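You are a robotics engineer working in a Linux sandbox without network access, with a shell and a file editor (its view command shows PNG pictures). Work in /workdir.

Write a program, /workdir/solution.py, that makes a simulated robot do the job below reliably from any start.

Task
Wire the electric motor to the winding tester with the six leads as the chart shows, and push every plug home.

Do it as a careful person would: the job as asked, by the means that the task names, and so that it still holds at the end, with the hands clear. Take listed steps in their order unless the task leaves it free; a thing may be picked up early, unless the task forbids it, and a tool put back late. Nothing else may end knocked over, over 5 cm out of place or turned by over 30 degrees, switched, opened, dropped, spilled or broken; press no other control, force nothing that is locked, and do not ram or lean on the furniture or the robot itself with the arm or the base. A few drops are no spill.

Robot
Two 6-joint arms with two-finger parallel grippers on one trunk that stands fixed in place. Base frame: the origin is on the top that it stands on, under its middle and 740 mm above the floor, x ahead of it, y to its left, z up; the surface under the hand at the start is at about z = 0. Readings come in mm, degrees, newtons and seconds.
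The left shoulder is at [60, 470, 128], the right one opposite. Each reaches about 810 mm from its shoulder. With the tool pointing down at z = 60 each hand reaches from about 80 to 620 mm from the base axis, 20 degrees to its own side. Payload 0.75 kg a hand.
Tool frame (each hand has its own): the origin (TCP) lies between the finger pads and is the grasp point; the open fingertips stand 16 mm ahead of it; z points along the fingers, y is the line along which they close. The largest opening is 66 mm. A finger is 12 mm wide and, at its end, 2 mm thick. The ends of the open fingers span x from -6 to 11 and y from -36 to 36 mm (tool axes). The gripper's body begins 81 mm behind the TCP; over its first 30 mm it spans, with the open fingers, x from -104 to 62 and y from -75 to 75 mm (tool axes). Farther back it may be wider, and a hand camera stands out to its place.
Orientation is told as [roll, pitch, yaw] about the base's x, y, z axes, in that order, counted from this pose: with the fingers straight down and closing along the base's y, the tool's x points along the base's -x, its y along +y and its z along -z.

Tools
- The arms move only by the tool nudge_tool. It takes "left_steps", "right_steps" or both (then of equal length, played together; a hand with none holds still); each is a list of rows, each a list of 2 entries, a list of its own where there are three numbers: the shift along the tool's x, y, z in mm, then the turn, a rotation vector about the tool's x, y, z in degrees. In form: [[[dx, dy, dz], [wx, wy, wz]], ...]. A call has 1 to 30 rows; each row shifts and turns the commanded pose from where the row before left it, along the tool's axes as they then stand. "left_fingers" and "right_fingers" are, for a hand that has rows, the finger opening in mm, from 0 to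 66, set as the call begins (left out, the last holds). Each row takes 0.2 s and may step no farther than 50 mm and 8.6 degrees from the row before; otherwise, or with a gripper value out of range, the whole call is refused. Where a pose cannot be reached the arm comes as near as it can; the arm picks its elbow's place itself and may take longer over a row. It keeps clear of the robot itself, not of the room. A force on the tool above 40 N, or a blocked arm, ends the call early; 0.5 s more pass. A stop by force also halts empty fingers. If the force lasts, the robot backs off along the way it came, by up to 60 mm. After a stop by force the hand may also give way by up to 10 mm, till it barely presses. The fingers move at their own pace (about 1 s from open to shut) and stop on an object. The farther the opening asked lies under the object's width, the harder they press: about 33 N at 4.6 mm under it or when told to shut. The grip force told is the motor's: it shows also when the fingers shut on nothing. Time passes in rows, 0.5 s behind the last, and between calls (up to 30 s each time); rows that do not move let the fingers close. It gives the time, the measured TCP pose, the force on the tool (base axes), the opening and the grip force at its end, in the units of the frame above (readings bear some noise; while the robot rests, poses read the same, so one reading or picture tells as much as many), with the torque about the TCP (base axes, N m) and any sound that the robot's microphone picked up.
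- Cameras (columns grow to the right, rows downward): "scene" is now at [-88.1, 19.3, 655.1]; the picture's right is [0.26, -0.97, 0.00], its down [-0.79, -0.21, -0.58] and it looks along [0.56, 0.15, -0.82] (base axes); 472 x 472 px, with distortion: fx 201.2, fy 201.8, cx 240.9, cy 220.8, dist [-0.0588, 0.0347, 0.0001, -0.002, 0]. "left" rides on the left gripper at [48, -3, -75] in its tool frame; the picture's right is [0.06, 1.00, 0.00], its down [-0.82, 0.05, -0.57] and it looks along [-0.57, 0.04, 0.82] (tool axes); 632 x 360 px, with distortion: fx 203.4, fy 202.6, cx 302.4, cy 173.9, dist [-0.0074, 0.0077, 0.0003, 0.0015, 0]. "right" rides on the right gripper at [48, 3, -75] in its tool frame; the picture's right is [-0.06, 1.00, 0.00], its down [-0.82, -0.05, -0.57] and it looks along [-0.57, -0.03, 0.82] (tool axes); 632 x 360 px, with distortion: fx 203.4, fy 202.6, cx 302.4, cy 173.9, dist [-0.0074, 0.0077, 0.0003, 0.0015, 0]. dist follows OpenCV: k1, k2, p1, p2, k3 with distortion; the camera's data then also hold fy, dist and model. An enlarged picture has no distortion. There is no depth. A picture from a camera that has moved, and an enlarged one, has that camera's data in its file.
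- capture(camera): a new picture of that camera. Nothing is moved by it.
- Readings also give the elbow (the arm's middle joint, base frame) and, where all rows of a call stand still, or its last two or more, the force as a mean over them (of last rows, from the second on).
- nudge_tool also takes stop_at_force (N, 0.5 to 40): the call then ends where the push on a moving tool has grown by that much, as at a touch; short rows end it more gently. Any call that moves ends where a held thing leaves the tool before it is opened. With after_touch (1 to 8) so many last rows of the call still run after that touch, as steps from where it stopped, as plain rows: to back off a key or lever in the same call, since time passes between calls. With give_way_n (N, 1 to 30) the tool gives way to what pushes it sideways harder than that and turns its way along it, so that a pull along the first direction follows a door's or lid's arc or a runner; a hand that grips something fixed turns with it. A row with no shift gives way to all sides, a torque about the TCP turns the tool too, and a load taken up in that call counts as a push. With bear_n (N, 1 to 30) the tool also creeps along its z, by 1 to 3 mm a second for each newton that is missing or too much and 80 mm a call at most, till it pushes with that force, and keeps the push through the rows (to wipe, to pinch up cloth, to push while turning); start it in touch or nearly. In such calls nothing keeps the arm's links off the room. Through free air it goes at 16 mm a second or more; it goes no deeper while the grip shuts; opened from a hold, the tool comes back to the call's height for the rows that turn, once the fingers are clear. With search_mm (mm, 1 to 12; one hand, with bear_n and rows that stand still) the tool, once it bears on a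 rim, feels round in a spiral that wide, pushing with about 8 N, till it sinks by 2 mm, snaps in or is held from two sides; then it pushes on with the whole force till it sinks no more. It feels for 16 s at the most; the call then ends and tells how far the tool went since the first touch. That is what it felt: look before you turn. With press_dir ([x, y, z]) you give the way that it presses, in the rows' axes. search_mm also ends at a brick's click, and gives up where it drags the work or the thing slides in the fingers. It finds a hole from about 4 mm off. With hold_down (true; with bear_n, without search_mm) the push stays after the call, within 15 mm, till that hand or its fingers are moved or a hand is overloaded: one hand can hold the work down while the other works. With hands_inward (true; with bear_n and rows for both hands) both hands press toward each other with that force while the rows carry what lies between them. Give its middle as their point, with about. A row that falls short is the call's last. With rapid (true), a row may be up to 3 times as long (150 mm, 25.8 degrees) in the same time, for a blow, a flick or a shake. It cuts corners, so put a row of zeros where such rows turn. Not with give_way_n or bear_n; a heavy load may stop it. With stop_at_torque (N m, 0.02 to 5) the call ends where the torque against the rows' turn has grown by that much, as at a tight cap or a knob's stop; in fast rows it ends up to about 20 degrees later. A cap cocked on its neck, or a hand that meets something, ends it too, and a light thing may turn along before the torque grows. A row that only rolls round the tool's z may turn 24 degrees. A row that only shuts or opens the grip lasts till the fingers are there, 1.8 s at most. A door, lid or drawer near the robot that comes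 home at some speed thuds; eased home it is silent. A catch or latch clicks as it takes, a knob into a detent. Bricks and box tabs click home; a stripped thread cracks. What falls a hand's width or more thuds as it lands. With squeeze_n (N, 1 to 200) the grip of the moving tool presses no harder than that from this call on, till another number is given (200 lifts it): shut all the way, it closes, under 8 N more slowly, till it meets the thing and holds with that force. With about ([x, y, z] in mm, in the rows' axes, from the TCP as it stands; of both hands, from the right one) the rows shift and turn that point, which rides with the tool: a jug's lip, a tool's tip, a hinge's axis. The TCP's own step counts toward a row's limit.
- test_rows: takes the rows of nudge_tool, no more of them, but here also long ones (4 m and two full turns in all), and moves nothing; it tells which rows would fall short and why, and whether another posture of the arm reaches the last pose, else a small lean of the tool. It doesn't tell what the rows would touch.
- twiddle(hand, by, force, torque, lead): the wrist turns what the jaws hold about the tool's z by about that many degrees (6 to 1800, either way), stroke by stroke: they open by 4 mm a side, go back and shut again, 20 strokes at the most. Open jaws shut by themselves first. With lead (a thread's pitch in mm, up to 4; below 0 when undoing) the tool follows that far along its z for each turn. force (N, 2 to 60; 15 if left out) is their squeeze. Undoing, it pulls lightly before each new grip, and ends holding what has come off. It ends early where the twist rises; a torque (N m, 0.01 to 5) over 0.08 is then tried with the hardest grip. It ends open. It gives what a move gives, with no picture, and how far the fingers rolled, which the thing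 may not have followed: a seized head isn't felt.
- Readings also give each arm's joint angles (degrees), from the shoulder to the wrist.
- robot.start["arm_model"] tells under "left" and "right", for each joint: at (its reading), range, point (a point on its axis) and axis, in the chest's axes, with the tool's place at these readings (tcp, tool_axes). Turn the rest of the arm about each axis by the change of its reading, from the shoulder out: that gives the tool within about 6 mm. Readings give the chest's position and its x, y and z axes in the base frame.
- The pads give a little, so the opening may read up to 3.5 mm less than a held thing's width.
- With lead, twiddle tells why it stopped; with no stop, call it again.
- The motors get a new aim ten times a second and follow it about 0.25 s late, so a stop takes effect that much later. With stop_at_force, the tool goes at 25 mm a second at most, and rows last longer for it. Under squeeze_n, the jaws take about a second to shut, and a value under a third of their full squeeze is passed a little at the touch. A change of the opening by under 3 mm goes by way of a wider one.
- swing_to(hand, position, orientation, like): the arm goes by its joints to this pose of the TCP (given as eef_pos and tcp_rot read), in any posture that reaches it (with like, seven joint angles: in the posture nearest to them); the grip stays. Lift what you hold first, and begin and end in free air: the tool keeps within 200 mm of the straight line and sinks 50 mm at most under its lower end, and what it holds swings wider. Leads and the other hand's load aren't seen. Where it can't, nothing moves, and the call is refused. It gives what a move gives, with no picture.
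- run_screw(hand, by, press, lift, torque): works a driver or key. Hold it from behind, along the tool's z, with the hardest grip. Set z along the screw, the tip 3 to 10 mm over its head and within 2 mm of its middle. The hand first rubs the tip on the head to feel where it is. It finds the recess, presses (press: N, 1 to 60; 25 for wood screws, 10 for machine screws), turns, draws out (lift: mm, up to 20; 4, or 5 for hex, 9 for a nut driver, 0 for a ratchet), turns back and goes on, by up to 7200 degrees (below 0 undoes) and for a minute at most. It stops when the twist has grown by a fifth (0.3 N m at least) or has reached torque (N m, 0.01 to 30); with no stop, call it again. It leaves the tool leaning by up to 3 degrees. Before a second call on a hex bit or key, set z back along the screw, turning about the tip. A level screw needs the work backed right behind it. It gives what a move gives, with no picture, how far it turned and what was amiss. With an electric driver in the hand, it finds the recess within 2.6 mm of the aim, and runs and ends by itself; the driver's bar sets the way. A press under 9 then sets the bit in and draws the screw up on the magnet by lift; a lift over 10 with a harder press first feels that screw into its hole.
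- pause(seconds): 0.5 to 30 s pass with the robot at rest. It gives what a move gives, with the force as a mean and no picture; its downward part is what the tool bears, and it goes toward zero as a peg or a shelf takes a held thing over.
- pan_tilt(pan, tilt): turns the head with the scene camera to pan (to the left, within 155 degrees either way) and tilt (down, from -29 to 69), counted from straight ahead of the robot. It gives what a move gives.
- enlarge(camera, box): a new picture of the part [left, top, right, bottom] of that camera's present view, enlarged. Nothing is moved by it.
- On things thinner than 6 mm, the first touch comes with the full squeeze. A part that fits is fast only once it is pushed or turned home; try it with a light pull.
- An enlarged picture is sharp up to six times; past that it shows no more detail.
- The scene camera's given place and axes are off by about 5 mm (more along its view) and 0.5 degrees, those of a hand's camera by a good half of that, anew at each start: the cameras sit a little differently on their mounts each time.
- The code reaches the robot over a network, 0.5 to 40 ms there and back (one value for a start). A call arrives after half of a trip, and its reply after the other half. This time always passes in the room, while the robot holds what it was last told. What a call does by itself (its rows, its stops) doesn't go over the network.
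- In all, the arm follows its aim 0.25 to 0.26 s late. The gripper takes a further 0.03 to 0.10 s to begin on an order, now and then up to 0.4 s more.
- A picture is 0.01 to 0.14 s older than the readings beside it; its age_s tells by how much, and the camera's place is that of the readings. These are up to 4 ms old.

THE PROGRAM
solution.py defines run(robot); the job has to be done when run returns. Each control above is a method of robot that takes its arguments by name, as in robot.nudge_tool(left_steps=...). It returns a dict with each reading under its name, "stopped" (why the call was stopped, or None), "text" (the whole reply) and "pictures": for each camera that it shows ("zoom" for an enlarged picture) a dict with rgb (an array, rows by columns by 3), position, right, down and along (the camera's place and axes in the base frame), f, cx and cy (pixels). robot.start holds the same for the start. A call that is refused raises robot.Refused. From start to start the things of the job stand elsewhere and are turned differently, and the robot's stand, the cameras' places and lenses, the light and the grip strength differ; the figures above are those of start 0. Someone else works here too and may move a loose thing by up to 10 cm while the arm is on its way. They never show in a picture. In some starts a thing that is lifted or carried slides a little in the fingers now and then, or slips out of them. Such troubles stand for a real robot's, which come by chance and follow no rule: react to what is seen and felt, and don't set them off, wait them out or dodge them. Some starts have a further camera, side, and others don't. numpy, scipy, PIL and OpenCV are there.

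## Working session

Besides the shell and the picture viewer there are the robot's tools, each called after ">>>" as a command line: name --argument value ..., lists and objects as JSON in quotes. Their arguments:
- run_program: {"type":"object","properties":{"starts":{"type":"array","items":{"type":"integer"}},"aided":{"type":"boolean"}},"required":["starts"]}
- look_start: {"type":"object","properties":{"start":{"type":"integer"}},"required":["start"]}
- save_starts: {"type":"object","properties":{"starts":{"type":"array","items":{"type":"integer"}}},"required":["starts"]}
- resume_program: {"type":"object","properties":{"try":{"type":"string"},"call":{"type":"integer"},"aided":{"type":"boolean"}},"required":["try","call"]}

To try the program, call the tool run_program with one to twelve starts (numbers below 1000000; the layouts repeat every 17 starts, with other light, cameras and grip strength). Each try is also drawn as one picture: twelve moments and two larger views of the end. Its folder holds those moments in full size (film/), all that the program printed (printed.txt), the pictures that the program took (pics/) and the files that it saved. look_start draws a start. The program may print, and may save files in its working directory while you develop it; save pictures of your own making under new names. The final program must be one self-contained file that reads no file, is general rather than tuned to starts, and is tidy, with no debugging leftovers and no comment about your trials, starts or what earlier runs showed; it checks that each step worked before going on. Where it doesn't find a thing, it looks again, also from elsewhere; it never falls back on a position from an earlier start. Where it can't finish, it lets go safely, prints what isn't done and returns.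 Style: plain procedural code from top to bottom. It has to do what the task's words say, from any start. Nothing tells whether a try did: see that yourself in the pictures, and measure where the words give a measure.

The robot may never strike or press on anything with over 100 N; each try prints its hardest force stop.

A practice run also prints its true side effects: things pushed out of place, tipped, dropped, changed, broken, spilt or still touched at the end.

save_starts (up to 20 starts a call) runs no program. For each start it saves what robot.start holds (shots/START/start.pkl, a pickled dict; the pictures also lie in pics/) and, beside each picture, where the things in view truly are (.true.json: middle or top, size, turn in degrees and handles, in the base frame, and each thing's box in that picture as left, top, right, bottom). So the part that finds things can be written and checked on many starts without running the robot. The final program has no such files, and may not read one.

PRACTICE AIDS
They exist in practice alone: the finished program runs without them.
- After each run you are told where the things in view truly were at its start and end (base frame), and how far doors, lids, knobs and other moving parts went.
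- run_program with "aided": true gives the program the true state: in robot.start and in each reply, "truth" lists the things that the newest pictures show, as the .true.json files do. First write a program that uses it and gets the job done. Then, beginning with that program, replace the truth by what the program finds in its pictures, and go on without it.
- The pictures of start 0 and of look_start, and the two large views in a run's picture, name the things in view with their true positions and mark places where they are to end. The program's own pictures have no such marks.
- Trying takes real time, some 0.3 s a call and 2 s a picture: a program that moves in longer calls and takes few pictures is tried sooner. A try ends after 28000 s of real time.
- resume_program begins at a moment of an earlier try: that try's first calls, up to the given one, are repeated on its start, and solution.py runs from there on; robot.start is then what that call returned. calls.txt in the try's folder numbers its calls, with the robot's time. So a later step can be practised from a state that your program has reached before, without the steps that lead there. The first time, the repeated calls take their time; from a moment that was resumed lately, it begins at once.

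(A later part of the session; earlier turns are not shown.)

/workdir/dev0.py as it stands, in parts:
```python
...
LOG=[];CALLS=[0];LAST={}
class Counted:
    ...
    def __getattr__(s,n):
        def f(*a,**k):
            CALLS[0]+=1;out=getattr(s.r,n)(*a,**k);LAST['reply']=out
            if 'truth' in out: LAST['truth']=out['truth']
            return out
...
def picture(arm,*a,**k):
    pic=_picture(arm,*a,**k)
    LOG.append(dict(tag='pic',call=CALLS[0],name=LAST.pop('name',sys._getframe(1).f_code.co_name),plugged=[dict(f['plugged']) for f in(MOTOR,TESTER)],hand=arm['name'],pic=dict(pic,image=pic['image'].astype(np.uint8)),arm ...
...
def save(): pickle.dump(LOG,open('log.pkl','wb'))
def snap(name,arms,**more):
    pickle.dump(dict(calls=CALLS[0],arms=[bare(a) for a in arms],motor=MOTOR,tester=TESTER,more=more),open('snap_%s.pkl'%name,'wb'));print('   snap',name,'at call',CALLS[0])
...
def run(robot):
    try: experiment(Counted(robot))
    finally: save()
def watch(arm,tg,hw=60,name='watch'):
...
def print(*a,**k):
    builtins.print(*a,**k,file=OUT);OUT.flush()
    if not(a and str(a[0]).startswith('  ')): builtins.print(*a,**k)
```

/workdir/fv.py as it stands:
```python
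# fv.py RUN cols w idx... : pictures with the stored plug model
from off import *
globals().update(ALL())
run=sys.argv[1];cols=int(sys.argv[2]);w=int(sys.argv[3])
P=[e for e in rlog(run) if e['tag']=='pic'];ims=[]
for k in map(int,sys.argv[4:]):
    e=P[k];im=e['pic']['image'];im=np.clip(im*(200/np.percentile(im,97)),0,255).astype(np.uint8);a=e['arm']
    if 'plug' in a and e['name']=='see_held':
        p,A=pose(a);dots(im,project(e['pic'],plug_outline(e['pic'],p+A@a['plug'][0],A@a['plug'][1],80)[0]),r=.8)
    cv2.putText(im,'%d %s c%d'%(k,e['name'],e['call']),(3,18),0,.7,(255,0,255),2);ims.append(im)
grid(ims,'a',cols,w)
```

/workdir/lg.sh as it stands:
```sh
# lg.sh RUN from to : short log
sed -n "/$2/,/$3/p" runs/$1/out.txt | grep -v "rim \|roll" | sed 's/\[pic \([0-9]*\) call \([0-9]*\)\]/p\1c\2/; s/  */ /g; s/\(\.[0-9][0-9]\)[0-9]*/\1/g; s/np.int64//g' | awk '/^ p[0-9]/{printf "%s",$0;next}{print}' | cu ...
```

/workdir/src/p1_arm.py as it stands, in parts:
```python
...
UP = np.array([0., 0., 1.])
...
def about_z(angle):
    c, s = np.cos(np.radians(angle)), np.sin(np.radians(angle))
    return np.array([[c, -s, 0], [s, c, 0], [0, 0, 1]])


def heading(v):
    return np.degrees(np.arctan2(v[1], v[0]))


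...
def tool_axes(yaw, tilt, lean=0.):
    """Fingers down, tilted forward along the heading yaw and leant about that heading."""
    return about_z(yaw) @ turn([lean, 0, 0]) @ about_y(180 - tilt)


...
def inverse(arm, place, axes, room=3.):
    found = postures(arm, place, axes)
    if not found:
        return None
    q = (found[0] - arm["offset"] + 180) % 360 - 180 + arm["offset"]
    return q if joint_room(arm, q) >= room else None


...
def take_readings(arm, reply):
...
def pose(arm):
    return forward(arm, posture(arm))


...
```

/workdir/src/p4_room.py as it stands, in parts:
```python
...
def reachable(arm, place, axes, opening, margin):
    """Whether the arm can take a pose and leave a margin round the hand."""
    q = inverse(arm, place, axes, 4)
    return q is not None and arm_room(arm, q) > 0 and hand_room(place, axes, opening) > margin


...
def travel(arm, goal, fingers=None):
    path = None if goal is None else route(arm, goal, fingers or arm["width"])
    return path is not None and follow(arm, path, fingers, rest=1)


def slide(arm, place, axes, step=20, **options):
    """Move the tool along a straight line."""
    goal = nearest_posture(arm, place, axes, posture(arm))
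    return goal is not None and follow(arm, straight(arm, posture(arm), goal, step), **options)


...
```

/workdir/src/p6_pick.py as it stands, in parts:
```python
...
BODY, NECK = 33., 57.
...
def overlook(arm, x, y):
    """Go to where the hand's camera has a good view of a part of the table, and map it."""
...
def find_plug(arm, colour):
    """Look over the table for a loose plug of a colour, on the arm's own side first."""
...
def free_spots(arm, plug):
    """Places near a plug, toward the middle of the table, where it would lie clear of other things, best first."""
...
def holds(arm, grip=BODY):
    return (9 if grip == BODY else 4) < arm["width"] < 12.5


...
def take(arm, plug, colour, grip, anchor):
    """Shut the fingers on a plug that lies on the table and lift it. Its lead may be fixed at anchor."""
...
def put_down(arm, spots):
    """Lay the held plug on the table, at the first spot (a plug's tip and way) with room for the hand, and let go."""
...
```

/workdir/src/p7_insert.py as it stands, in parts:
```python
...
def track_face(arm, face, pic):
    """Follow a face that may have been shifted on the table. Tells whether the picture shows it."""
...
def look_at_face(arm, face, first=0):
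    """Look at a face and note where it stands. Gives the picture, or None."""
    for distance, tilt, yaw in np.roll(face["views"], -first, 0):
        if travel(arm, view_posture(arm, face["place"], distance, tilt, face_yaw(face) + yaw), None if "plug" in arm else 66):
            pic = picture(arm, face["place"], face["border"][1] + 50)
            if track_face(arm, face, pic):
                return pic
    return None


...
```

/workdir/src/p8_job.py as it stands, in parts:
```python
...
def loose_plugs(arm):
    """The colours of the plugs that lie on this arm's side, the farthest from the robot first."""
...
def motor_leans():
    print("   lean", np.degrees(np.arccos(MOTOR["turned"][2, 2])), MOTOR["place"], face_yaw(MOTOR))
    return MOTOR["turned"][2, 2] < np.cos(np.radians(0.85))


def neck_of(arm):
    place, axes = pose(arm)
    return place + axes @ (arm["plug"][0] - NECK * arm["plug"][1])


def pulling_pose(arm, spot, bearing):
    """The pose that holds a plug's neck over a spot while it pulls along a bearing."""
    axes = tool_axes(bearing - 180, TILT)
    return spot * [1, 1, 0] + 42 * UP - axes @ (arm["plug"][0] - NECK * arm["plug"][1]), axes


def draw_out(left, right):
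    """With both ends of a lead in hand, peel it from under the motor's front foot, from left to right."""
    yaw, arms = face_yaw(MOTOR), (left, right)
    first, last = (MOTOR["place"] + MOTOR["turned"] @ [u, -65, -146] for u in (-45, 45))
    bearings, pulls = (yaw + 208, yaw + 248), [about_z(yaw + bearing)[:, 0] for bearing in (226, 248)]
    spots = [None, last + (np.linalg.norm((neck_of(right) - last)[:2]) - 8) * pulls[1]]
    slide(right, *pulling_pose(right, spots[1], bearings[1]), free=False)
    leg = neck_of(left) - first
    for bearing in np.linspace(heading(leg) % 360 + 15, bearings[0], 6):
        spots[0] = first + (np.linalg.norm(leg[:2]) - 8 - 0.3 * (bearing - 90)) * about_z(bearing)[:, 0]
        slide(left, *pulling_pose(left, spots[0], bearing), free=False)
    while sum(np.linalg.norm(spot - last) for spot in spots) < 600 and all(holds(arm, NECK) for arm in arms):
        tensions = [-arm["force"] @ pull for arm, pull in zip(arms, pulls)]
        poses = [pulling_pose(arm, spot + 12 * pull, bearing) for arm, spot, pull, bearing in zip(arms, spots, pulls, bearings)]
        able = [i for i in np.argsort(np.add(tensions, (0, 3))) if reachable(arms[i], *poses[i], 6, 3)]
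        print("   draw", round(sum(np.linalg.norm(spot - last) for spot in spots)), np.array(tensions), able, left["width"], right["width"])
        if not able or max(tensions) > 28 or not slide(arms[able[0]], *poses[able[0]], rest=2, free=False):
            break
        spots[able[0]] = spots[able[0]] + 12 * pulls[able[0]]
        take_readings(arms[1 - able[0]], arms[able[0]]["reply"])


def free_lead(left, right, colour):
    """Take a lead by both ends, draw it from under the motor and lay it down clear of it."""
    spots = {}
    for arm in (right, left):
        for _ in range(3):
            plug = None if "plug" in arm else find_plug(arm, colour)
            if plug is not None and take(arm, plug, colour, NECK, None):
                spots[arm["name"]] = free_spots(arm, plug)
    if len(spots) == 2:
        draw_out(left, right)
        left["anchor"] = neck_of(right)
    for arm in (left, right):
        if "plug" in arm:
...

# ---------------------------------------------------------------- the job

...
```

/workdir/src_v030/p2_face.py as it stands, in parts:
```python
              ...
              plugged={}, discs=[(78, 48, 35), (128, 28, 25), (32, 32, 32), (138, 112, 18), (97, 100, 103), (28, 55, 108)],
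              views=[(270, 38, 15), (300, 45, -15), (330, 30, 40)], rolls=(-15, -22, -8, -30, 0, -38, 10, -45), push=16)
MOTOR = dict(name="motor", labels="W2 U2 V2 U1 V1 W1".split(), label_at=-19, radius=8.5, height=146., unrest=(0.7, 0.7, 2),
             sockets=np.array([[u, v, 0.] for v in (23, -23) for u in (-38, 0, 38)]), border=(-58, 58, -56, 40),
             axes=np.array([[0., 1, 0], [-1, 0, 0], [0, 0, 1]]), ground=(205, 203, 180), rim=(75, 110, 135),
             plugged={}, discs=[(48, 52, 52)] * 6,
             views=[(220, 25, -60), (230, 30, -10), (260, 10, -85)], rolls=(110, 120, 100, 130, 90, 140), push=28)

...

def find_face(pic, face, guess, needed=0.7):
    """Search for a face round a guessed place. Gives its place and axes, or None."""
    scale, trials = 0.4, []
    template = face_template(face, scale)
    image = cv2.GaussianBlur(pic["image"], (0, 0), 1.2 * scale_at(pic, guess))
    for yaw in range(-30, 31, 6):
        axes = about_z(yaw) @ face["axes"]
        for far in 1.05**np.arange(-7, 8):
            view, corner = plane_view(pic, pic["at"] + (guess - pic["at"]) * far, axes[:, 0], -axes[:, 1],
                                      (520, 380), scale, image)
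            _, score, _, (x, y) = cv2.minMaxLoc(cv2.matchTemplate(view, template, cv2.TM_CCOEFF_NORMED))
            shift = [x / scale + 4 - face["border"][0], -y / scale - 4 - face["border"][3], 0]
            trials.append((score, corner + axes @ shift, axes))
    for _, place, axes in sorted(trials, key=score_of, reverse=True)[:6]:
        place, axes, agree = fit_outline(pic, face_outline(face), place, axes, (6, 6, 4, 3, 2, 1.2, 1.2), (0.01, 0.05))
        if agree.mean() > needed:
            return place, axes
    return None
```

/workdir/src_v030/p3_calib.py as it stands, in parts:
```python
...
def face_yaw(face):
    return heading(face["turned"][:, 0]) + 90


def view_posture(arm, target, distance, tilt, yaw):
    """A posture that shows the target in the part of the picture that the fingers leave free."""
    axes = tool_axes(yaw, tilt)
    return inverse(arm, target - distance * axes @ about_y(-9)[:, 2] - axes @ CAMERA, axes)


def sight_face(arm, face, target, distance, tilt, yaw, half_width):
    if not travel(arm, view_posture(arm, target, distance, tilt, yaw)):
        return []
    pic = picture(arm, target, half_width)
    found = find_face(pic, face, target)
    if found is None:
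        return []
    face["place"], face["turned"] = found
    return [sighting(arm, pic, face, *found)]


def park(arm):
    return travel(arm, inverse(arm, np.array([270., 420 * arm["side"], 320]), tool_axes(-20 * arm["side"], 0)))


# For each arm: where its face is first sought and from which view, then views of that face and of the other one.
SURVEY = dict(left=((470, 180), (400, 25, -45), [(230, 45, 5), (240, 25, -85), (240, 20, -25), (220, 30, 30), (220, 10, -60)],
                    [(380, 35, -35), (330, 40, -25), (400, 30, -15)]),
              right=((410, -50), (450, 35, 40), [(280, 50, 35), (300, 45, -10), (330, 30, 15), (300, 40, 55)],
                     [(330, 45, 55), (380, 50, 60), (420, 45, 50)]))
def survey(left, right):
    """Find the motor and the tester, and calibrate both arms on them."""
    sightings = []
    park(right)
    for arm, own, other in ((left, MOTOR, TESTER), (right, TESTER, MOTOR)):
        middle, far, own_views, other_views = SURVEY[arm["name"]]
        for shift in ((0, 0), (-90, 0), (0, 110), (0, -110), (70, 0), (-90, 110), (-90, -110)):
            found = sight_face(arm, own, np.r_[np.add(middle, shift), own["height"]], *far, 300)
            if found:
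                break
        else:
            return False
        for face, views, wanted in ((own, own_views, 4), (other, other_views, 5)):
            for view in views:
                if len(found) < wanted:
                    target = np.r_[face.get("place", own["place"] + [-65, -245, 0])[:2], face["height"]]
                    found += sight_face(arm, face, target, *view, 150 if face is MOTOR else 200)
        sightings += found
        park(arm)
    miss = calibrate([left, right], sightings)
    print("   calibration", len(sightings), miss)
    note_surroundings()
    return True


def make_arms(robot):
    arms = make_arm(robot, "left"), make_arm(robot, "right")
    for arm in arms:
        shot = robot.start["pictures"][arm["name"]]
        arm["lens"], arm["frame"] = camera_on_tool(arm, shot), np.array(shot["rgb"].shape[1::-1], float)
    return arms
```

```bash
cd /workdir && cp -r src src_v032 && python - <<'EOF'
import re
def sub(f,a,b):
    s=open(f).read();assert s.count(a)==1,(f,a,s.count(a));open(f,'w').write(s.replace(a,b))
# face search round the last known heading
sub('src/p2_face.py','def find_face(pic, face, guess, needed=0.7):','def find_face(pic, face, guess, needed=0.7, spread=30):')
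sub('src/p2_face.py','''    for yaw in range(-30, 31, 6):
        axes = about_z(yaw) @ face["axes"]''','''    for yaw in range(-spread, spread + 1, 6):
        axes = about_z(yaw) @ face.get("turned", face["axes"])''')
sub('src/p2_face.py','views=[(270, 38, 15), (300, 45, -15), (330, 30, 40)],','far=(450, 35, 40), views=[(270, 38, 15), (300, 45, -15), (330, 30, 40)],\n             ')
sub('src/p2_face.py','views=[(220, 25, -60), (230, 30, -10), (260, 10, -85)],','far=(400, 25, -45), views=[(220, 25, -60), (230, 30, -10), (260, 10, -85)],\n            ')
sub('src/p3_calib.py','''def sight_face(arm, face, target, distance, tilt, yaw, half_width):''','''def sight_face(arm, face, target, distance, tilt, yaw, half_width, spread=30):''')
sub('src/p3_calib.py','found = find_face(pic, face, target)','found = find_face(pic, face, target, 0.6 if face["plugged"] else 0.7, spread)')
sub('src/p3_calib.py','''def park(arm):''','''def seek_face(arm, face, middle):
    """Look for a face from afar, round a place on the table."""
    for shift in ((0, 0), (-90, 0), (0, 110), (0, -110), (70, 0), (-90, 110), (-90, -110)):
        found = sight_face(arm, face, np.r_[np.add(middle, shift), face["height"]], *face["far"], 300, 72)
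        if found:
            return found
    return []


def park(arm):''')
sub('src/p3_calib.py','''# For each arm: where its face is first sought and from which view, then views of that face and of the other one.
SURVEY = dict(left=((470, 180), (400, 25, -45), [''','''# For each arm: where its face is first sought, then views of that face and of the other one.
SURVEY = dict(left=((470, 180), [''')
sub('src/p3_calib.py','right=((410, -50), (450, 35, 40), [','right=((410, -50), [')
sub('src/p3_calib.py','''        middle, far, own_views, other_views = SURVEY[arm["name"]]
        for shift in ((0, 0), (-90, 0), (0, 110), (0, -110), (70, 0), (-90, 110), (-90, -110)):
            found = sight_face(arm, own, np.r_[np.add(middle, shift), own["height"]], *far, 300)
            if found:
                break
        else:
            return False
''','''        middle, own_views, other_views = SURVEY[arm["name"]]
        found = seek_face(arm, own, middle)
        if not found:
            return False
''')
sub('src/p7_insert.py','''    for distance, tilt, yaw in np.roll(face["views"], -first, 0):
        if travel(arm, view_posture(arm, face["place"], distance, tilt, face_yaw(face) + yaw), None if "plug" in arm else 66):
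            pic = picture(arm, face["place"], face["border"][1] + 50)
            if track_face(arm, face, pic):
                return pic
    return None
''','''    for i, (distance, tilt, yaw) in enumerate(np.roll(face["views"], -first, 0)):
        if travel(arm, view_posture(arm, face["place"], distance, tilt, face_yaw(face) + yaw), None if "plug" in arm else 66):
            pic = picture(arm, face["place"], face["border"][1] + 50)
            if track_face(arm, face, pic):
                return pic
        if i == 0:
            seek_face(arm, face, face["place"][:2])
    return None
''')
s=open('src/p8_job.py').read()
a=s.index('def pulling_pose');b=s.index('# ---------------------------------------------------------------- the job')
s=s[:a]+'''def pulling_pose(arm, spot, bearing):
    """The pose that holds a plug's neck low over a spot while it pulls along a bearing."""
    axes = tool_axes(bearing - 180, 22)
    return spot * [1, 1, 0] + 21 * UP - axes @ (arm["plug"][0] - NECK * arm["plug"][1]), axes


def draw_out(left, right):
    """With both ends of a lead in hand, peel it from under the motor's front foot. Tells whether it went slack."""
    yaw, arms, slack = face_yaw(MOTOR), (left, right), 0
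    first, last = (MOTOR["place"] + MOTOR["turned"] @ [u, -65, -146] for u in (-45, 45))
    bearings, pulls = (yaw + 208, yaw + 248), [about_z(yaw + bearing)[:, 0] for bearing in (226, 248)]
    spots = [None, last + (np.linalg.norm((neck_of(right) - last)[:2]) - 8) * pulls[1]]
    slide(right, *pulling_pose(right, spots[1], bearings[1]), free=False)
    leg = neck_of(left) - first
    for bearing in np.linspace(heading(leg) % 360 + 15, bearings[0], 6):
        spots[0] = first + (np.linalg.norm(leg[:2]) - 8 - 0.3 * (bearing - 90)) * about_z(bearing)[:, 0]
        slide(left, *pulling_pose(left, spots[0], bearing), free=False)
    while all(holds(arm, NECK) for arm in arms):
        length, tensions = sum(np.linalg.norm(spot - last) for spot in spots), [-a["force"] @ p for a, p in zip(arms, pulls)]
        poses = [pulling_pose(arm, spot + 12 * pull, bearing) for arm, spot, pull, bearing in zip(arms, spots, pulls, bearings)]
        able = [i for i in np.argsort(np.add(tensions, (0, 3))) if reachable(arms[i], *poses[i], 6, 3)]
        slack = slack + 1 if length > 520 and sum(tensions) < 11 else 0
        print("   draw", round(length), np.array(tensions), able, left["width"], right["width"])
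        if slack == 3 or length > 600 or not able or max(tensions) > 28:
            break
        slide(arms[able[0]], *poses[able[0]], rest=2, free=False)
        spots[able[0]] = spots[able[0]] + 12 * pulls[able[0]]
        take_readings(arms[1 - able[0]], arms[able[0]]["reply"])
    for arm, pull in zip(arms, pulls):
        place, axes = pose(arm)
        slide(arm, place - 30 * pull + 40 * UP, axes, free=False)
    return slack > 0


def free_lead(left, right, colour):
    """Take a lead by both ends, draw it from under the motor and lay it down. Tells whether it came free."""
    spots, came = {}, False
    for arm in (right, left):
        for _ in range(3):
            plug = None if "plug" in arm else find_plug(arm, colour)
            if plug is not None and take(arm, plug, colour, NECK, None):
                spots[arm["name"]] = free_spots(arm, plug)
    if len(spots) == 2:
        came = draw_out(left, right)
        left["anchor"] = neck_of(right)
    for arm in (left, right):
        if "plug" in arm:
            put_down(arm, spots[arm["name"]])
    park(right)
    return came


def push_motor_to(arm, place, yaw):
    """Push the motor, by its front, back to where it stood."""
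    axes, front = tool_axes(yaw, 40), np.array([10, -70, -88])
    start = MOTOR["place"] + MOTOR["turned"] @ (front - [0, 25, 0]) - 16 * axes[:, 2]
    if travel(arm, inverse(arm, start, axes), 44):
        slide(arm, place + about_z(yaw) @ MOTOR["axes"] @ front - 16 * axes[:, 2], axes, 6, free=False)
        slide(arm, start, axes)
    look_at_face(arm, MOTOR)


def free_motor(left, right):
    """Where the motor leans, it stands on the hindmost lead: free that, and leave the motor in its place."""
    place, yaw = MOTOR["place"], face_yaw(MOTOR)
    suspects = loose_plugs(left) if motor_leans() else []
    for _ in range(3 if suspects else 0):
        if free_lead(left, right, suspects[0]):
            suspects.pop(0)
        if look_at_face(left, MOTOR) and (np.linalg.norm(MOTOR["place"] - place) > 25 or abs(face_yaw(MOTOR) - yaw) > 15):
            print("   moved", MOTOR["place"] - place, face_yaw(MOTOR) - yaw, motor_leans())
            push_motor_to(left, place, yaw)
        if not motor_leans():
            break


'''+s[b:]
open('src/p8_job.py','w').write(s)
sub('dev0.py','''            CALLS[0]+=1;''','''            if CALLS[0]>CAP[0]: raise SystemError('dev cap')
            CALLS[0]+=1;''')
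sub('dev0.py','LOG=[];','CAP=[750];LOG=[];')
sub('dev0.py','''    finally: save()''','''    except SystemError as e: print(e)
    finally: save()''')
EOF
cat > e26.py <<'EOF'
CAP[0]=190
def experiment(robot):
    L,R=make_arms(robot)
    survey(L,R);snap('survey',(L,R));p0,y0=MOTOR['place'].copy(),face_yaw(MOTOR)
    free_motor(L,R);snap('freed',(L,R))
    print('lean %.2f'%np.degrees(np.arccos(MOTOR["turned"][2,2])),MOTOR['place']-p0,round(face_yaw(MOTOR)-y0,1),CALLS[0])
    overlook(L,320,200)
EOF
python mk.py e26.py; sed -n '/^TESTER/,/^def face_template/p' src/p2_face.py
```

```text
TESTER = dict(name="tester", labels="1 2 3 4 5 6".split(), label_at=25, radius=12., height=43., unrest=(0.5, 0.3, 0.3),
              sockets=np.array([[37. * (i - 2.5), 0, 0] for i in range(6)]), border=(-114, 114, -35, 59),
              axes=np.array([[0., 0, -1], [-1, 0, 0], [0, 1, 0]]), ground=(125, 125, 113), rim=(45, 70, 90),
              plugged={}, discs=[(78, 48, 35), (128, 28, 25), (32, 32, 32), (138, 112, 18), (97, 100, 103), (28, 55, 108)],
              far=(450, 35, 40), views=[(270, 38, 15), (300, 45, -15), (330, 30, 40)],
              rolls=(-15, -22, -8, -30, 0, -38, 10, -45), push=16)
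MOTOR = dict(name="motor", labels="W2 U2 V2 U1 V1 W1".split(), label_at=-19, radius=8.5, height=146., unrest=(0.7, 0.7, 2),
             sockets=np.array([[u, v, 0.] for v in (23, -23) for u in (-38, 0, 38)]), border=(-58, 58, -56, 40),
             axes=np.array([[0., 1, 0], [-1, 0, 0], [0, 0, 1]]), ground=(205, 203, 180), rim=(75, 110, 135),
             plugged={}, discs=[(48, 52, 52)] * 6,
             far=(400, 25, -45), views=[(220, 25, -60), (230, 30, -10), (260, 10, -85)],
             rolls=(110, 120, 100, 130, 90, 140), push=28)


def face_template(face, scale):
```

>>> run_program --starts '[19,27,22,25]'

```text
start 19: the program ran to its end; ended at 196 s after 116 calls; force stops 0; side effects: none; picture: runs/033_start19/film.png
truly, at the start (base frame, mm): grey lead middle [193.0, 131.0, 2.0]; grey plug middle [179.0, 412.0, 6.0], turned -178.0 degrees; grey plug middle [208.0, -149.0, 6.0], turned -178.0 degrees; red lead middle [239.0, 149.0, 2.0]; red plug middle [239.0, 430.0, 6.0], turned 179.0 degrees; red plug middle [240.0, -132.0, 6.0], turned 179.0 degrees; brown lead middle [284.0, 59.0, 2.0]; brown plug middle [286.0, 340.0, 6.0], turned 178.0 degrees; brown plug middle [283.0, -222.0, 6.0], turned 178.0 degrees; blue lead middle [317.0, 197.0, 2.0]; blue plug middle [322.0, 478.0, 6.0], turned 178.0 degrees; blue plug middle [314.0, -84.0, 6.0], turned 178.0 degrees; black lead middle [331.0, 75.0, 2.0]; black plug middle [344.0, 356.0, 6.0], turned 176.0 degrees; black plug middle [318.0, -206.0, 6.0], turned 176.0 degrees; yellow lead middle [433.0, 171.0, 3.0]
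truly, at the end (base frame, mm): grey lead middle [193.0, 131.0, 2.0]; grey plug middle [179.0, 412.0, 6.0], turned -178.0 degrees; grey plug middle [208.0, -149.0, 6.0], turned -178.0 degrees; red lead middle [239.0, 149.0, 2.0]; red plug middle [239.0, 430.0, 6.0], turned 179.0 degrees; red plug middle [240.0, -132.0, 6.0], turned 179.0 degrees; brown lead middle [284.0, 59.0, 2.0]; brown plug middle [287.0, 340.0, 6.0], turned -176.0 degrees; brown plug middle [283.0, -222.0, 6.0], turned 178.0 degrees; blue lead middle [305.0, 198.0, 2.0]; blue plug middle [322.0, 478.0, 6.0], turned 177.0 degrees; blue plug middle [314.0, -83.0, 6.0], turned 179.0 degrees; black lead middle [319.0, 81.0, 2.0]; black plug middle [350.0, 356.0, 6.0], turned 161.0 degrees; black plug middle [319.0, -200.0, 6.0], turned 178.0 degrees; yellow lead middle [364.0, 142.0, 11.0]
right hand: stopped in row 4 (right hand): the force on the tool changed by as much as was asked; the commanded pose now lies on the row's line, as far along as the tool got
lean 0.42 [-12.19 -13.62  -2.21] -1.2 114

start 27: the program ran to its end; ended at 304 s after 179 calls; force stops 0; side effects: none; picture: runs/033_start27/film.png
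truly, at the start (base frame, mm): grey lead middle [210.0, 33.0, 2.0]; grey plug middle [198.0, 314.0, 6.0], turned -178.0 degrees; grey plug middle [223.0, -248.0, 6.0], turned -178.0 degrees; red lead middle [176.0, -2.0, 3.0]; red plug middle [246.0, 268.0, 6.0], turned 170.0 degrees; red plug middle [149.0, -277.0, 6.0], turned -178.0 degrees; brown lead middle [270.0, 8.0, 2.0]; brown plug middle [285.0, 289.0, 6.0], turned 176.0 degrees; brown plug middle [257.0, -272.0, 6.0], turned 176.0 degrees; blue lead middle [311.0, 76.0, 2.0]; blue plug middle [320.0, 356.0, 6.0], turned 179.0 degrees; blue plug middle [291.0, -204.0, 6.0], turned 173.0 degrees; black lead middle [334.0, -34.0, 2.0]; black plug middle [336.0, 245.0, 6.0], turned -174.0 degrees; black plug middle [315.0, -313.0, 6.0], turned 176.0 degrees; yellow lead middle [464.0, 142.0, 2.0]
truly, at the end (base frame, mm): grey lead middle [210.0, 33.0, 2.0]; grey plug middle [198.0, 314.0, 6.0], turned -178.0 degrees; grey plug middle [223.0, -248.0, 6.0], turned -178.0 degrees; red lead middle [176.0, -2.0, 3.0]; red plug middle [242.0, 269.0, 6.0], turned 173.0 degrees; red plug middle [149.0, -277.0, 6.0], turned -178.0 degrees; brown lead middle [268.0, 3.0, 2.0]; brown plug middle [255.0, 282.0, 6.0], turned -174.0 degrees; brown plug middle [256.0, -277.0, 6.0], turned 177.0 degrees; blue lead middle [309.0, 74.0, 2.0]; blue plug middle [295.0, 353.0, 6.0], turned -173.0 degrees; blue plug middle [291.0, -205.0, 6.0], turned 173.0 degrees; black lead middle [330.0, -34.0, 2.0]; black plug middle [336.0, 246.0, 6.0], turned 179.0 degrees; black plug middle [315.0, -313.0, 6.0], turned 176.0 degrees; yellow lead middle [371.0, 126.0, 7.0]
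left hand: stopped in row 11 (left hand): the arm was blocked (hand on the other arm); the commanded pose is now the measured one
lean 0.11 [-10.04   3.09  -1.77] 16.0 177

start 22: the program ran to its end; ended at 192 s after 111 calls; force stops 0; side effects: none; picture: runs/033_start22/film.png
truly, at the start (base frame, mm): grey lead middle [162.0, -29.0, 2.0]; grey plug middle [185.0, 251.0, 6.0], turned 174.0 degrees; grey plug middle [139.0, -309.0, 6.0], turned 174.0 degrees; red lead middle [247.0, 121.0, 2.0]; red plug middle [231.0, 401.0, 6.0], turned -178.0 degrees; red plug middle [264.0, -160.0, 6.0], turned -178.0 degrees; brown lead middle [283.0, 38.0, 2.0]; brown plug middle [279.0, 319.0, 6.0], turned 180.0 degrees; brown plug middle [288.0, -243.0, 6.0], turned 180.0 degrees; blue lead middle [320.0, 79.0, 2.0]; blue plug middle [319.0, 360.0, 6.0], turned 179.0 degrees; blue plug middle [323.0, -202.0, 6.0], turned 179.0 degrees; black lead middle [336.0, -6.0, 2.0]; black plug middle [342.0, 275.0, 6.0], turned 178.0 degrees; black plug middle [330.0, -287.0, 6.0], turned 178.0 degrees; yellow lead middle [420.0, 75.0, 2.0]
truly, at the end (base frame, mm): grey lead middle [162.0, -29.0, 2.0]; grey plug middle [185.0, 251.0, 6.0], turned 174.0 degrees; grey plug middle [139.0, -309.0, 6.0], turned 174.0 degrees; red lead middle [247.0, 120.0, 2.0]; red plug middle [231.0, 400.0, 6.0], turned -179.0 degrees; red plug middle [255.0, -162.0, 6.0], turned 176.0 degrees; brown lead middle [283.0, 38.0, 2.0]; brown plug middle [279.0, 319.0, 6.0], turned 180.0 degrees; brown plug middle [288.0, -243.0, 6.0], turned 179.0 degrees; blue lead middle [320.0, 79.0, 2.0]; blue plug middle [319.0, 360.0, 6.0], turned 179.0 degrees; blue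 plug middle [323.0, -202.0, 6.0], turned 179.0 degrees; black lead middle [336.0, -6.0, 2.0]; black plug middle [342.0, 275.0, 6.0], turned 177.0 degrees; black plug middle [330.0, -287.0, 6.0], turned 177.0 degrees; yellow lead middle [321.0, 61.0, 6.0]
right hand: stopped in row 3 (right hand): the force on the tool changed by as much as was asked; the commanded pose now lies on the row's line, as far along as the tool got
lean 0.14 [-14.97 -16.67  -1.37] -1.0 109

start 25: the program ran to its end; ended at 259 s after 141 calls; force stops 1, the hardest at 40 N; side effects: none; picture: runs/033_start25/film.png
truly, at the start (base frame, mm): grey lead middle [174.0, -64.0, 2.0]; grey plug middle [109.0, 209.0, 6.0], turned -168.0 degrees; grey plug middle [239.0, -337.0, 6.0], turned -168.0 degrees; red lead middle [244.0, 78.0, 3.0]; red plug middle [245.0, 358.0, 6.0], turned 178.0 degrees; red plug middle [224.0, -201.0, 6.0], turned 174.0 degrees; brown lead middle [231.0, -21.0, 2.0]; brown plug middle [175.0, 252.0, 6.0], turned -173.0 degrees; brown plug middle [286.0, -295.0, 6.0], turned -173.0 degrees; blue lead middle [312.0, 94.0, 2.0]; blue plug middle [316.0, 375.0, 6.0], turned 178.0 degrees; blue plug middle [309.0, -187.0, 6.0], turned 178.0 degrees; black lead middle [353.0, 48.0, 2.0]; black plug middle [350.0, 329.0, 6.0], turned 179.0 degrees; black plug middle [356.0, -233.0, 6.0], turned 179.0 degrees; yellow lead middle [429.0, 51.0, 2.0]
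truly, at the end (base frame, mm): grey lead middle [174.0, -64.0, 2.0]; grey plug middle [109.0, 209.0, 6.0], turned -168.0 degrees; grey plug middle [239.0, -337.0, 6.0], turned -168.0 degrees; red lead middle [244.0, 78.0, 3.0]; red plug middle [245.0, 358.0, 6.0], turned 178.0 degrees; red plug middle [224.0, -201.0, 6.0], turned 174.0 degrees; brown lead middle [231.0, -21.0, 2.0]; brown plug middle [175.0, 252.0, 6.0], turned -173.0 degrees; brown plug middle [286.0, -295.0, 6.0], turned -173.0 degrees; blue lead middle [312.0, 94.0, 2.0]; blue plug middle [316.0, 375.0, 6.0], turned 178.0 degrees; blue plug middle [309.0, -187.0, 6.0], turned 178.0 degrees; black lead middle [353.0, 48.0, 2.0]; black plug middle [350.0, 329.0, 6.0], turned 180.0 degrees; black plug middle [356.0, -233.0, 6.0], turned 179.0 degrees; yellow lead middle [403.0, 73.0, 4.0]
right hand: stopped in row 3 (right hand): the force on the tool changed by as much as was asked; the commanded pose now lies on the row's line, as far along as the tool got
right hand: stopped in row 3 (right hand): the force on the tool changed by as much as was asked; the commanded pose now lies on the row's line, as far along as the tool got
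right hand: stopped in row 3 (right hand): the force on the tool changed by as much as was asked; the commanded pose now lies on the row's line, as far along as the tool got
right hand: stopped in row 3 (right hand): the force on the tool changed by as much as was asked; the commanded pose now lies on the row's line, as far along as the tool got
right hand: stopped in row 3 (right hand): the force on the tool passed its limit at 40 N (the readings are from after the stop); the commanded pose is now the measured one
right hand: stopped in row 3 (right hand): the force on the tool changed by as much as was asked; the commanded pose now lies on the row's line, as far along as the tool got
lean 0.14 [ 0.55 13.41 -1.33] -8.6 139
```

```bash
cd /workdir; cat > sl.sh <<'EOF'
# sl.sh RUN : compact log without table fits
bash lg.sh $1 "${2:-calibration}" "${3:-zzzz}" | grep -v "^ on table" | sed 's/ on table.*//' | awk '/^ draw/{gsub(/\[/,"");gsub(/\]/,"");printf "%s:%.0f/%.0f ",$2,$3,$4;d=1;next}{if(d)print "";d=0;print}'
EOF
for r in 19 27 22 25; do echo "=== $r"; bash sl.sh 033_start$r | cut -c1-330; done
```

```text
=== 19
 calibration 10 0.44
 snap survey at call 23
 lean 2.59 [480.01 267.81 148.13] 1.25
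 p10c25 p11c27 seen {'brown': (0.51, array([288., 338.])), 'red': (0.53, array([240., 428.])), 'black': (0.41, array([346., 354.])), 'yellow
 p12c29 candidate 0.45 [ 403.5 -102.5 6. ] 270.0
 p13c30
 grasp 57.0 (38, (-10), 0)
 p14c32
right hand: stopped in row 4 (right hand): the force on the tool changed by as much as was asked; the commanded pose now lies on the row's l
 closed 0.0 [-0.47 2.89 18.02] [-1.2 -2.2 -0.7] yellow
 p15c42 candidate 0.47 [ 402.5 -102.5 6. ] 270.0
 p16c43
 grasp 57.0 (18, (-31), 0)
 p17c45
 closed 5.6 [0.46 2.69 4.41] [-3.8 -3.5 4.7] yellow
 p18c52 candidate 0.28 [449.5 444.5 6. ] 84.0
 p19c53
 grasp 57.0 (28, 0, 0)
 p20c55
 closed 6.0 [-0.12 -1.1 2.21] [-0.9 1.4 9.5] yellow
376:-1/-0 375:0/0 376:2/-1 388:2/6 391:2/5 395:6/5 401:8/4 413:5/13 419:9/7 427:9/4 439:5/14 447:10/8 456:12/5 468:11/16 478:16/14 487:15/9 499:14/20 510:14/14 520:15/8 532:11/18 543:16/11 555:11/16 565:14/12 576:16/7 588:12/15 599:15/10 611:11/15 
 p21c105 face 0.04 of 0.91 [-3.76 -0.57 -1.01] [-0.38 -0.07 0.64]
 p22c107 p23c109 face 1.00 of 0.96 [ 1.32 -0.49 -0.28] [-0.16 0.02 0.06]
 lean 2.34 [389.21 248.02 147.54] 10.26
 moved [-90.81 -19.79 -0.59] 9.01 True
 p24c114 face 0.05 of 0.92 [0.82 0.8 0.86] [-2.26 -0.89 2.57]
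 face 0.99 of 0.84 [78.61 6.16 -1.61] [ 0.23 -2.08 -10.21]
 lean 0.41 [467.82 254.19 145.92] 0.07
 snap freed at call 114
lean 0.42 [-12.19 -13.62 -2.21] -1.2 114
 p25c116
=== 27
 calibration 10 0.21
 snap survey at call 23
 lean 1.81 [516.35 173.09 147.1 ] -3.45
 p10c25 p11c27 seen {'brown': (0.46, array([284., 288.])), 'red': (0.44, array([244., 266.])), 'black': (0.45, array([336., 240.])), 'yellow
 p12c29 candidate 0.46 [ 408.5 -128.5 6. ] 258.0
 p13c30
 grasp 57.0 (18, (-24), 0)
 p14c32
 closed 6.1 [-0.34 1.38 4.82] [-4.3 -3.8 3.7] yellow
 p15c41 p16c43 candidate 0.31 [513.5 417.5 6. ] 84.0
 p17c44
 grasp 57.0 (28, 0, 0)
 p18c46
 closed 6.1 [ 0.5 -0.19 3.35] [-2.3 2.6 11.7] yellow
346:3/1 353:9/-1 365:9/7 372:10/6 384:7/13 392:10/10 400:8/10 409:9/8 418:8/9 428:9/7 438:9/7 448:9/7 458:10/6 470:7/17 481:12/13 492:9/8 502:12/8 514:8/19 525:10/13 536:12/10 547:13/9 559:9/18 570:11/12 582:14/9 594:9/15 605:13/12 
 p19c95 face 0.05 of 0.95 [ 0.69 -4.17 -4.43] [0.91 0.48 0.24]
 face 0.61 of 0.91 [-29.64 -49.69 -0.44] [ 0.42 -0.1 31.49]
 p20c97 p21c99 face 1.00 of 0.95 [-0.91 0.5 -0.75] [-0.01 -0.09 0.1 ]
 lean 1.62 [467.87 157.54 146.5 ] 28.07
 moved [-48.48 -15.54 -0.6 ] 31.52 True
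 p22c104 face 0.12 of 0.91 [-0.97 -0.01 -3.02] [-1.9 0.31 2.04]
 face 0.99 of 0.99 [37.64 18.24 0.17] [ -0.39 0.08 -13.91]
 lean 1.80 [505.51 175.78 146.67] 14.16
 p23c106 candidate 0.44 [ 370.5 -106.5 6. ] 264.0
 p24c107
 grasp 57.0 (28, 0, 0)
 p25c109
 closed 5.8 [ 1.11 -0.44 3.59] [-0.9 -3.7 10.6] yellow
 p26c116 p27c118 candidate 0.38 [513.5 357.5 6. ] 108.0
 p28c119
 grasp 57.0 (28, 0, 0)
 p29c121
 p30c123 p31c125 candidate 0.41 [514.5 355.5 6. ] 102.0
 p32c126
 grasp 57.0 (28, 0, 0)
 p33c128
 closed 7.7 [ 1.21 -0.34 -1.2 ] [0. 0.5 3.5] yellow
299:2/-6 304:3/-2 309:2/-2 316:3/-1 324:3/-3 332:4/-2 341:5/-2 350:5/-2 359:6/-2 369:8/-1 379:10/-2 390:11/-1 400:13/-2 411:12/-2 422:12/-2 433:12/-3 444:12/-1 455:7/-3 466:-3/-1 477:6/-1 
left hand: stopped in row 11 (left hand): the arm was blocked (hand on the other arm); the commanded pose is now the measured one
 p34c172 face 1.00 of 0.90 [-3.18 -1.33 -1.5 ] [ 0.37 -1.72 0.36]
 lean 0.07 [502.33 174.45 145.17] 14.52
 moved [-14.02 1.36 -1.94] 17.97 False
 p35c177 face 1.00 of 0.95 [3.98 1.73 0.17] [-0.04 -0.05 -1.98]
 lean 0.10 [506.31 176.17 145.33] 12.53
 snap freed at call 177
lean 0.11 [-10.04 3.09 -1.77] 16.0 177
 p36c179
=== 22
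 calibration 10 0.26
 snap survey at call 23
 lean 1.47 [511.85 167.19 147.13] -8.02
 p10c25 p11c27 seen {'brown': (0.48, array([280., 316.])), 'red': (0.44, array([232., 398.])), 'black': (0.43, array([342., 272.])), 'yellow
 p12c29 candidate 0.40 [ 384.5 -201.5 6. ] 264.0
 p13c30
 grasp 57.0 (38, (-17), 0)
 p14c32
right hand: stopped in row 3 (right hand): the force on the tool changed by as much as was asked; the commanded pose now lies on the row's l
 closed 0.0 [ 0.33 4. 12.72] [ 0.2 -0.2 0.1] yellow
 p15c42 candidate 0.40 [ 385.5 -199.5 6. ] 264.0
 p16c43
 grasp 57.0 (18, (-38), 0)
 p17c45
 closed 5.5 [1.91 3.59 4.71] [-4.3 -2.2 5. ] yellow
 p18c52 candidate 0.34 [458.5 349.5 6. ] 78.0
 p19c53
 grasp 57.0 (28, 0, 0)
 p20c55
 closed 5.6 [ 0.8 -0.48 4.11] [-6.2 2.7 14.2] yellow
383:0/-5 395:-0/6 395:1/4 396:1/4 398:1/4 403:1/4 408:1/3 415:1/3 423:0/2 431:1/3 440:2/2 450:2/4 460:3/3 470:3/2 480:3/2 491:4/2 502:5/2 514:5/11 524:8/12 535:11/10 547:14/9 559:10/13 570:14/8 582:11/13 593:14/10 605:10/13 
 p21c104 face 0.08 of 0.91 [-2.29 -1.44 -3.82] [-2.78 0.91 3.93]
 face 1.00 of 0.94 [-29.32 -15.94 -1.51] [-0.12 -1.6 5.29]
 lean 0.17 [482.53 151.25 145.61] -2.72
 moved [-29.32 -15.94 -1.51] 5.29 False
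 p22c109 face 0.14 of 0.92 [ 0.92 -1.79 -5.59] [-2.58 -4.86 -1.85]
 face 1.00 of 0.96 [14.35 -0.73 0.14] [-0.03 0.02 -6.27]
 lean 0.13 [496.88 150.52 145.76] -8.99
 snap freed at call 109
lean 0.14 [-14.97 -16.67 -1.37] -1.0 109
 p23c111
=== 25
 calibration 10 0.21
 snap survey at call 23
 lean 1.44 [515.41 159.87 146.8 ] -6.48
 p10c25 p11c27 seen {'brown': (0.55, array([180., 248.])), 'red': (0.5, array([250., 354.])), 'black': (0.5, array([354., 326.])), 'yellow':
 p12c29 candidate 0.34 [ 419.5 -229.5 6. ] 264.0
 p13c30
 grasp 57.0 (38, (-10), 0)
 p14c32
right hand: stopped in row 3 (right hand): the force on the tool changed by as much as was asked; the commanded pose now lies on the row's l
 closed 0.0 [ 0.56 1.28 13.88] [-0.2 -0.4 -0.9] yellow
 p15c42 candidate 0.35 [ 418.5 -228.5 6. ] 264.0
 p16c43
 grasp 57.0 (38, (-10), 0)
 p17c45
right hand: stopped in row 3 (right hand): the force on the tool changed by as much as was asked; the commanded pose now lies on the row's l
 closed 0.0 [ 0.53 1.83 13.68] [0.4 0.7 0.6] yellow
 p18c54 candidate 0.36 [ 418.5 -229.5 6. ] 264.0
 p19c55
 grasp 57.0 (38, (-10), 0)
 p20c57
right hand: stopped in row 3 (right hand): the force on the tool changed by as much as was asked; the commanded pose now lies on the row's l
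 closed 0.0 [ 2.79 1.65 14.13] [ 0.2 0.1 -0.2] yellow
 p21c65 candidate 0.27 [451.5 319.5 6. ] 78.0
 p22c66
 grasp 57.0 (28, 0, 0)
 p23c68
 closed 5.8 [ 1.74 -1.47 3.12] [ 2.6 2.6 12.3] yellow
 p24c80 face 0.99 of 0.93 [0.05 0.55 0. ] [ 0.02 -0.08 -0.06]
 lean 1.36 [515.47 160.42 146.8 ] -6.54
 p25c82 candidate 0.35 [ 419.5 -229.5 6. ] 264.0
 p26c83
 grasp 57.0 (38, (-10), 0)
 p27c85
right hand: stopped in row 3 (right hand): the force on the tool changed by as much as was asked; the commanded pose now lies on the row's l
 closed 0.0 [ 0.38 -0.19 12.45] [0.7 0.7 0.3] yellow
 p28c93 candidate 0.35 [ 418.5 -228.5 6. ] 264.0
 p29c94
 grasp 57.0 (38, 0, 0)
 p30c96
right hand: stopped in row 3 (right hand): the force on the tool passed its limit at 40 N (the readings are from after the stop); the comman
 closed 0.0 [ 3.67 -1.18 13.64] [0.1 0.8 0.2] yellow
 p31c106 candidate 0.35 [ 419.5 -229.5 6. ] 264.0
 p32c107
 grasp 57.0 (38, (-10), 0)
 p33c109
right hand: stopped in row 3 (right hand): the force on the tool changed by as much as was asked; the commanded pose now lies on the row's l
 closed 0.0 [ 0.68 2.03 12.39] [-0.5 -0.6 1.6] yellow
 p34c119 candidate 0.36 [379.5 316.5 6. ] 102.0
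 p35c120
 grasp 57.0 (28, 0, 0)
 p36c122
 closed 5.8 [ 1.06 -0.72 3.22] [-3.1 2.4 12.8] yellow
 p37c134 face 0.04 of 0.95 [2.69 1.25 5.19] [-1.18 0.63 2.15]
 face 1.00 of 0.78 [-13.42 19.86 -0.82] [ -0.09 -0.6 -17.98]
 lean 0.76 [502.05 180.28 145.98] -24.52
 moved [-13.37 20.41 -0.82] -18.04 False
 p38c139 face 0.09 of 0.94 [-1.04 -0.19 2.01] [0.32 0.98 2.32]
 face 1.00 of 0.96 [13.92 -7. -0.52] [-0.35 -0.83 9.41]
 lean 0.14 [515.96 173.28 145.46] -15.10
 snap freed at call 139
lean 0.14 [ 0.55 13.41 -1.33] -8.6 139
 p39c141
```

```bash
cd /workdir && cat e23.py | head -70; for r in 029_start2 029_start8; do echo == $r; cat runs/$r/out.txt | grep -v "pic \|on table\|candidate" | cut -c1-400 | head -40; done; cat tr.py
```

```text
def experiment(robot):
    L,R=make_arms(robot)
    survey(L,R);snap('survey',(L,R))
    p0,y0=MOTOR['place'].copy(),face_yaw(MOTOR)
    print('lean %.2f'%motor_lean(),MOTOR['place'],y0)
    colour,far=next(iter(loose_plugs(L).items()));print(colour,far)
    free_lead(L,R,colour,far,4.5)
    park(R)
    look_at_face(L,MOTOR);print('lean %.2f'%motor_lean(),MOTOR['place']-p0,round(face_yaw(MOTOR)-y0,1),L['heard'])
    overlook(L,320,250)
== 029_start2
   calibration 10 0.4273570845574433
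snap survey at call 23
lean 2.50 [480.25 266.94 147.94] 1.3226842288286065
   seen {'brown': (0.44, array([286., 340.])), 'red': (0.46, array([238., 428.])), 'black': (0.38, array([344., 354.])), 'yellow': (0.37, array([448., 446.])), 'grey': (0.47, array([180., 422.])), 'blue': (0.5, array([320., 476.]))}
yellow [447.5 445.5   6. ]
   grasp 57.0 (28, np.int64(31), 12)
   closed 4.7 [1.38 0.79 2.33] [-2.6 -2.4  3.2]
   face 1.00 of 0.95 [-0.2   0.77 -0.01] [0.19 0.01 0.05]
   tipped [-5.17  0.61 -5.11] [-17.    8.1   0.6] 
   drawn 242 [192.37 -48.05  97.92] [ 7.7 11.9 -2.1] 2.5
   face 1.00 of 0.96 [ 2.64 -3.47  0.19] [0.36 0.04 0.5 ]
lean 3.06 [ 2.43 -2.71  0.18] 0.5 
== 029_start8
   calibration 10 0.2544510590438499
snap survey at call 23
lean 1.40 [515.31 158.98 146.73] -6.4060573235389455
   seen {'brown': (0.55, array([180., 248.])), 'red': (0.48, array([248., 354.])), 'black': (0.51, array([354., 326.])), 'yellow': (0.33, array([452., 324.])), 'grey': (0.38, array([112., 222.])), 'blue': (0.58, array([320., 370.]))}
yellow [452.5 323.5   6. ]
   grasp 57.0 (28, np.int64(45), 0)
   closed 4.6 [0.89 2.64 1.6 ] [-4.2 -2.9  4.1]
   face 1.00 of 0.94 [-0.09  0.06  0.13] [-0.01  0.01 -0.03]
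   tipped [-9.33 -0.21 -6.79] [-15.9   7.9  -1.3] 
   drawn 242 [ 190.24 -172.78   96.97] [0.9 0.  3.3] 4.6
   face 1.00 of 0.95 [ 5.42 -2.6  -1.34] [-0.14 -1.51 -0.31]
lean 0.15 [ 5.32 -2.54 -1.21] -0.3 
# tr.py RUN c0 c1 : moves between calls
from off import *
g=ALL();globals().update(g);np.set_printoptions(precision=0,suppress=True,linewidth=200)
run,c0,c1=sys.argv[1],int(sys.argv[2]),int(sys.argv[3]);LG=rlog(run)
arms={e['hand']:e['arm'] for e in LG if e['tag']=='pic'}
for e in LG:
    if c0<=e['call']<=c1:
        if e['tag']=='pic': print(e['call'],'pic',e['name']);continue
        arm=arms[e['hand']];p,A=forward(arm,e['read']+arm['offset'])
        print(e['call'],e['hand'][0],*[forward(arm,a+arm['offset'])[0].round() for a in e['aims']][::max(1,len(e['aims'])//3)],'->',p,'z',(A[:,2]*10).round(),'-x',(-A[:,0]*10).round(),'F',e['force'],e['width'],e['reply'].get('heard',''))
```

```bash
cd /workdir && python tr.py 033_start19 109 114; python tr.py 033_start22 104 109; python tr.py 033_start27 99 104; python fv.py 033_start19 3 420 22 23 24 && cp v/a.png v/b.png
```

```text
109 pic look_at_face
110 l [283. 219. 166.] [284. 220. 136.] [284. 220. 106.] [284. 220.  76.] -> [286. 220.  76.] z [ 6.  0. -8.] -x [8. 0. 6.] F [ 0. -0.  3.] 44.5 
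111 l [294. 218.  79.] [329. 229.  78.] [364. 240.  78.] [398. 251.  77.] -> [391. 254.  67.] z [ 6.  0. -8.] -x [ 8. -0.  6.] F [-16.   3.  -2.] 44.5 
112 l [374. 247.  79.] [337. 236.  80.] [301. 225.  82.] -> [284. 221.  75.] z [ 6.  0. -8.] -x [8. 0. 6.] F [ 2. -4. -1.] 44.5 
113 l [261. 221.  99.] [238. 217. 118.] [214. 218. 134.] [356. 286. 295.] -> [356. 286. 282.] z [ 3. -3. -9.] -x [ 6. -7.  4.] F [ 0.  0. -2.] 65.5 
114 pic look_at_face
104 pic look_at_face
105 l [375. 149. 234.] [377. 147. 161.] [377. 147. 101.] -> [378. 148.  69.] z [ 6. -1. -8.] -x [ 8. -1.  6.] F [-0. -1.  3.] 44.0 
106 l [386. 147.  75.] [402. 153.  75.] [418. 159.  76.] [434. 165.  77.] -> [422. 166.  64.] z [ 6. -1. -8.] -x [ 8. -1.  6.] F [-14.   5.  -1.] 44.0 
107 l [407. 158.  82.] [392. 152.  83.] [378. 146.  85.] -> [377. 149.  70.] z [ 6. -1. -8.] -x [ 8. -1.  6.] F [ 3. -5. -1.] 44.0 
108 l [354. 148. 100.] [330. 148. 116.] [307. 149. 131.] [462. 194. 286.] -> [460. 194. 280.] z [ 2. -4. -9.] -x [ 4. -8.  4.] F [-5.  3. -4.] 66.0 
109 pic look_at_face
99 pic look_at_face
100 l [306. 102. 113.] [332. 100.  95.] [356. 100.  87.] [379. 100.  79.] -> [376. 103.  72.] z [ 6. -0. -8.] -x [ 8. -0.  6.] F [-2.  4.  1.] 43.8 
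101 l [382. 105.  90.] [402. 127.  89.] [422. 149.  89.] -> [422. 156.  64.] z [ 6. -1. -8.] -x [ 8. -0.  6.] F [-11.  -9.  -3.] 42.7 
102 l [412. 139.  72.] [400. 126.  74.] [389. 113.  77.] [377. 100.  79.] -> [377. 106.  74.] z [ 6. -0. -8.] -x [ 8. -0.  6.] F [-2.  4. -0.] 43.8 
103 l [353. 105. 106.] [329. 105. 122.] [306. 106. 138.] [423. 187. 326.] [424. 186. 297.] -> [428. 180. 280.] z [ 4. -2. -9.] -x [ 8. -5.  4.] F [ 5. -3.  3.] 65.8 
104 pic look_at_face
```

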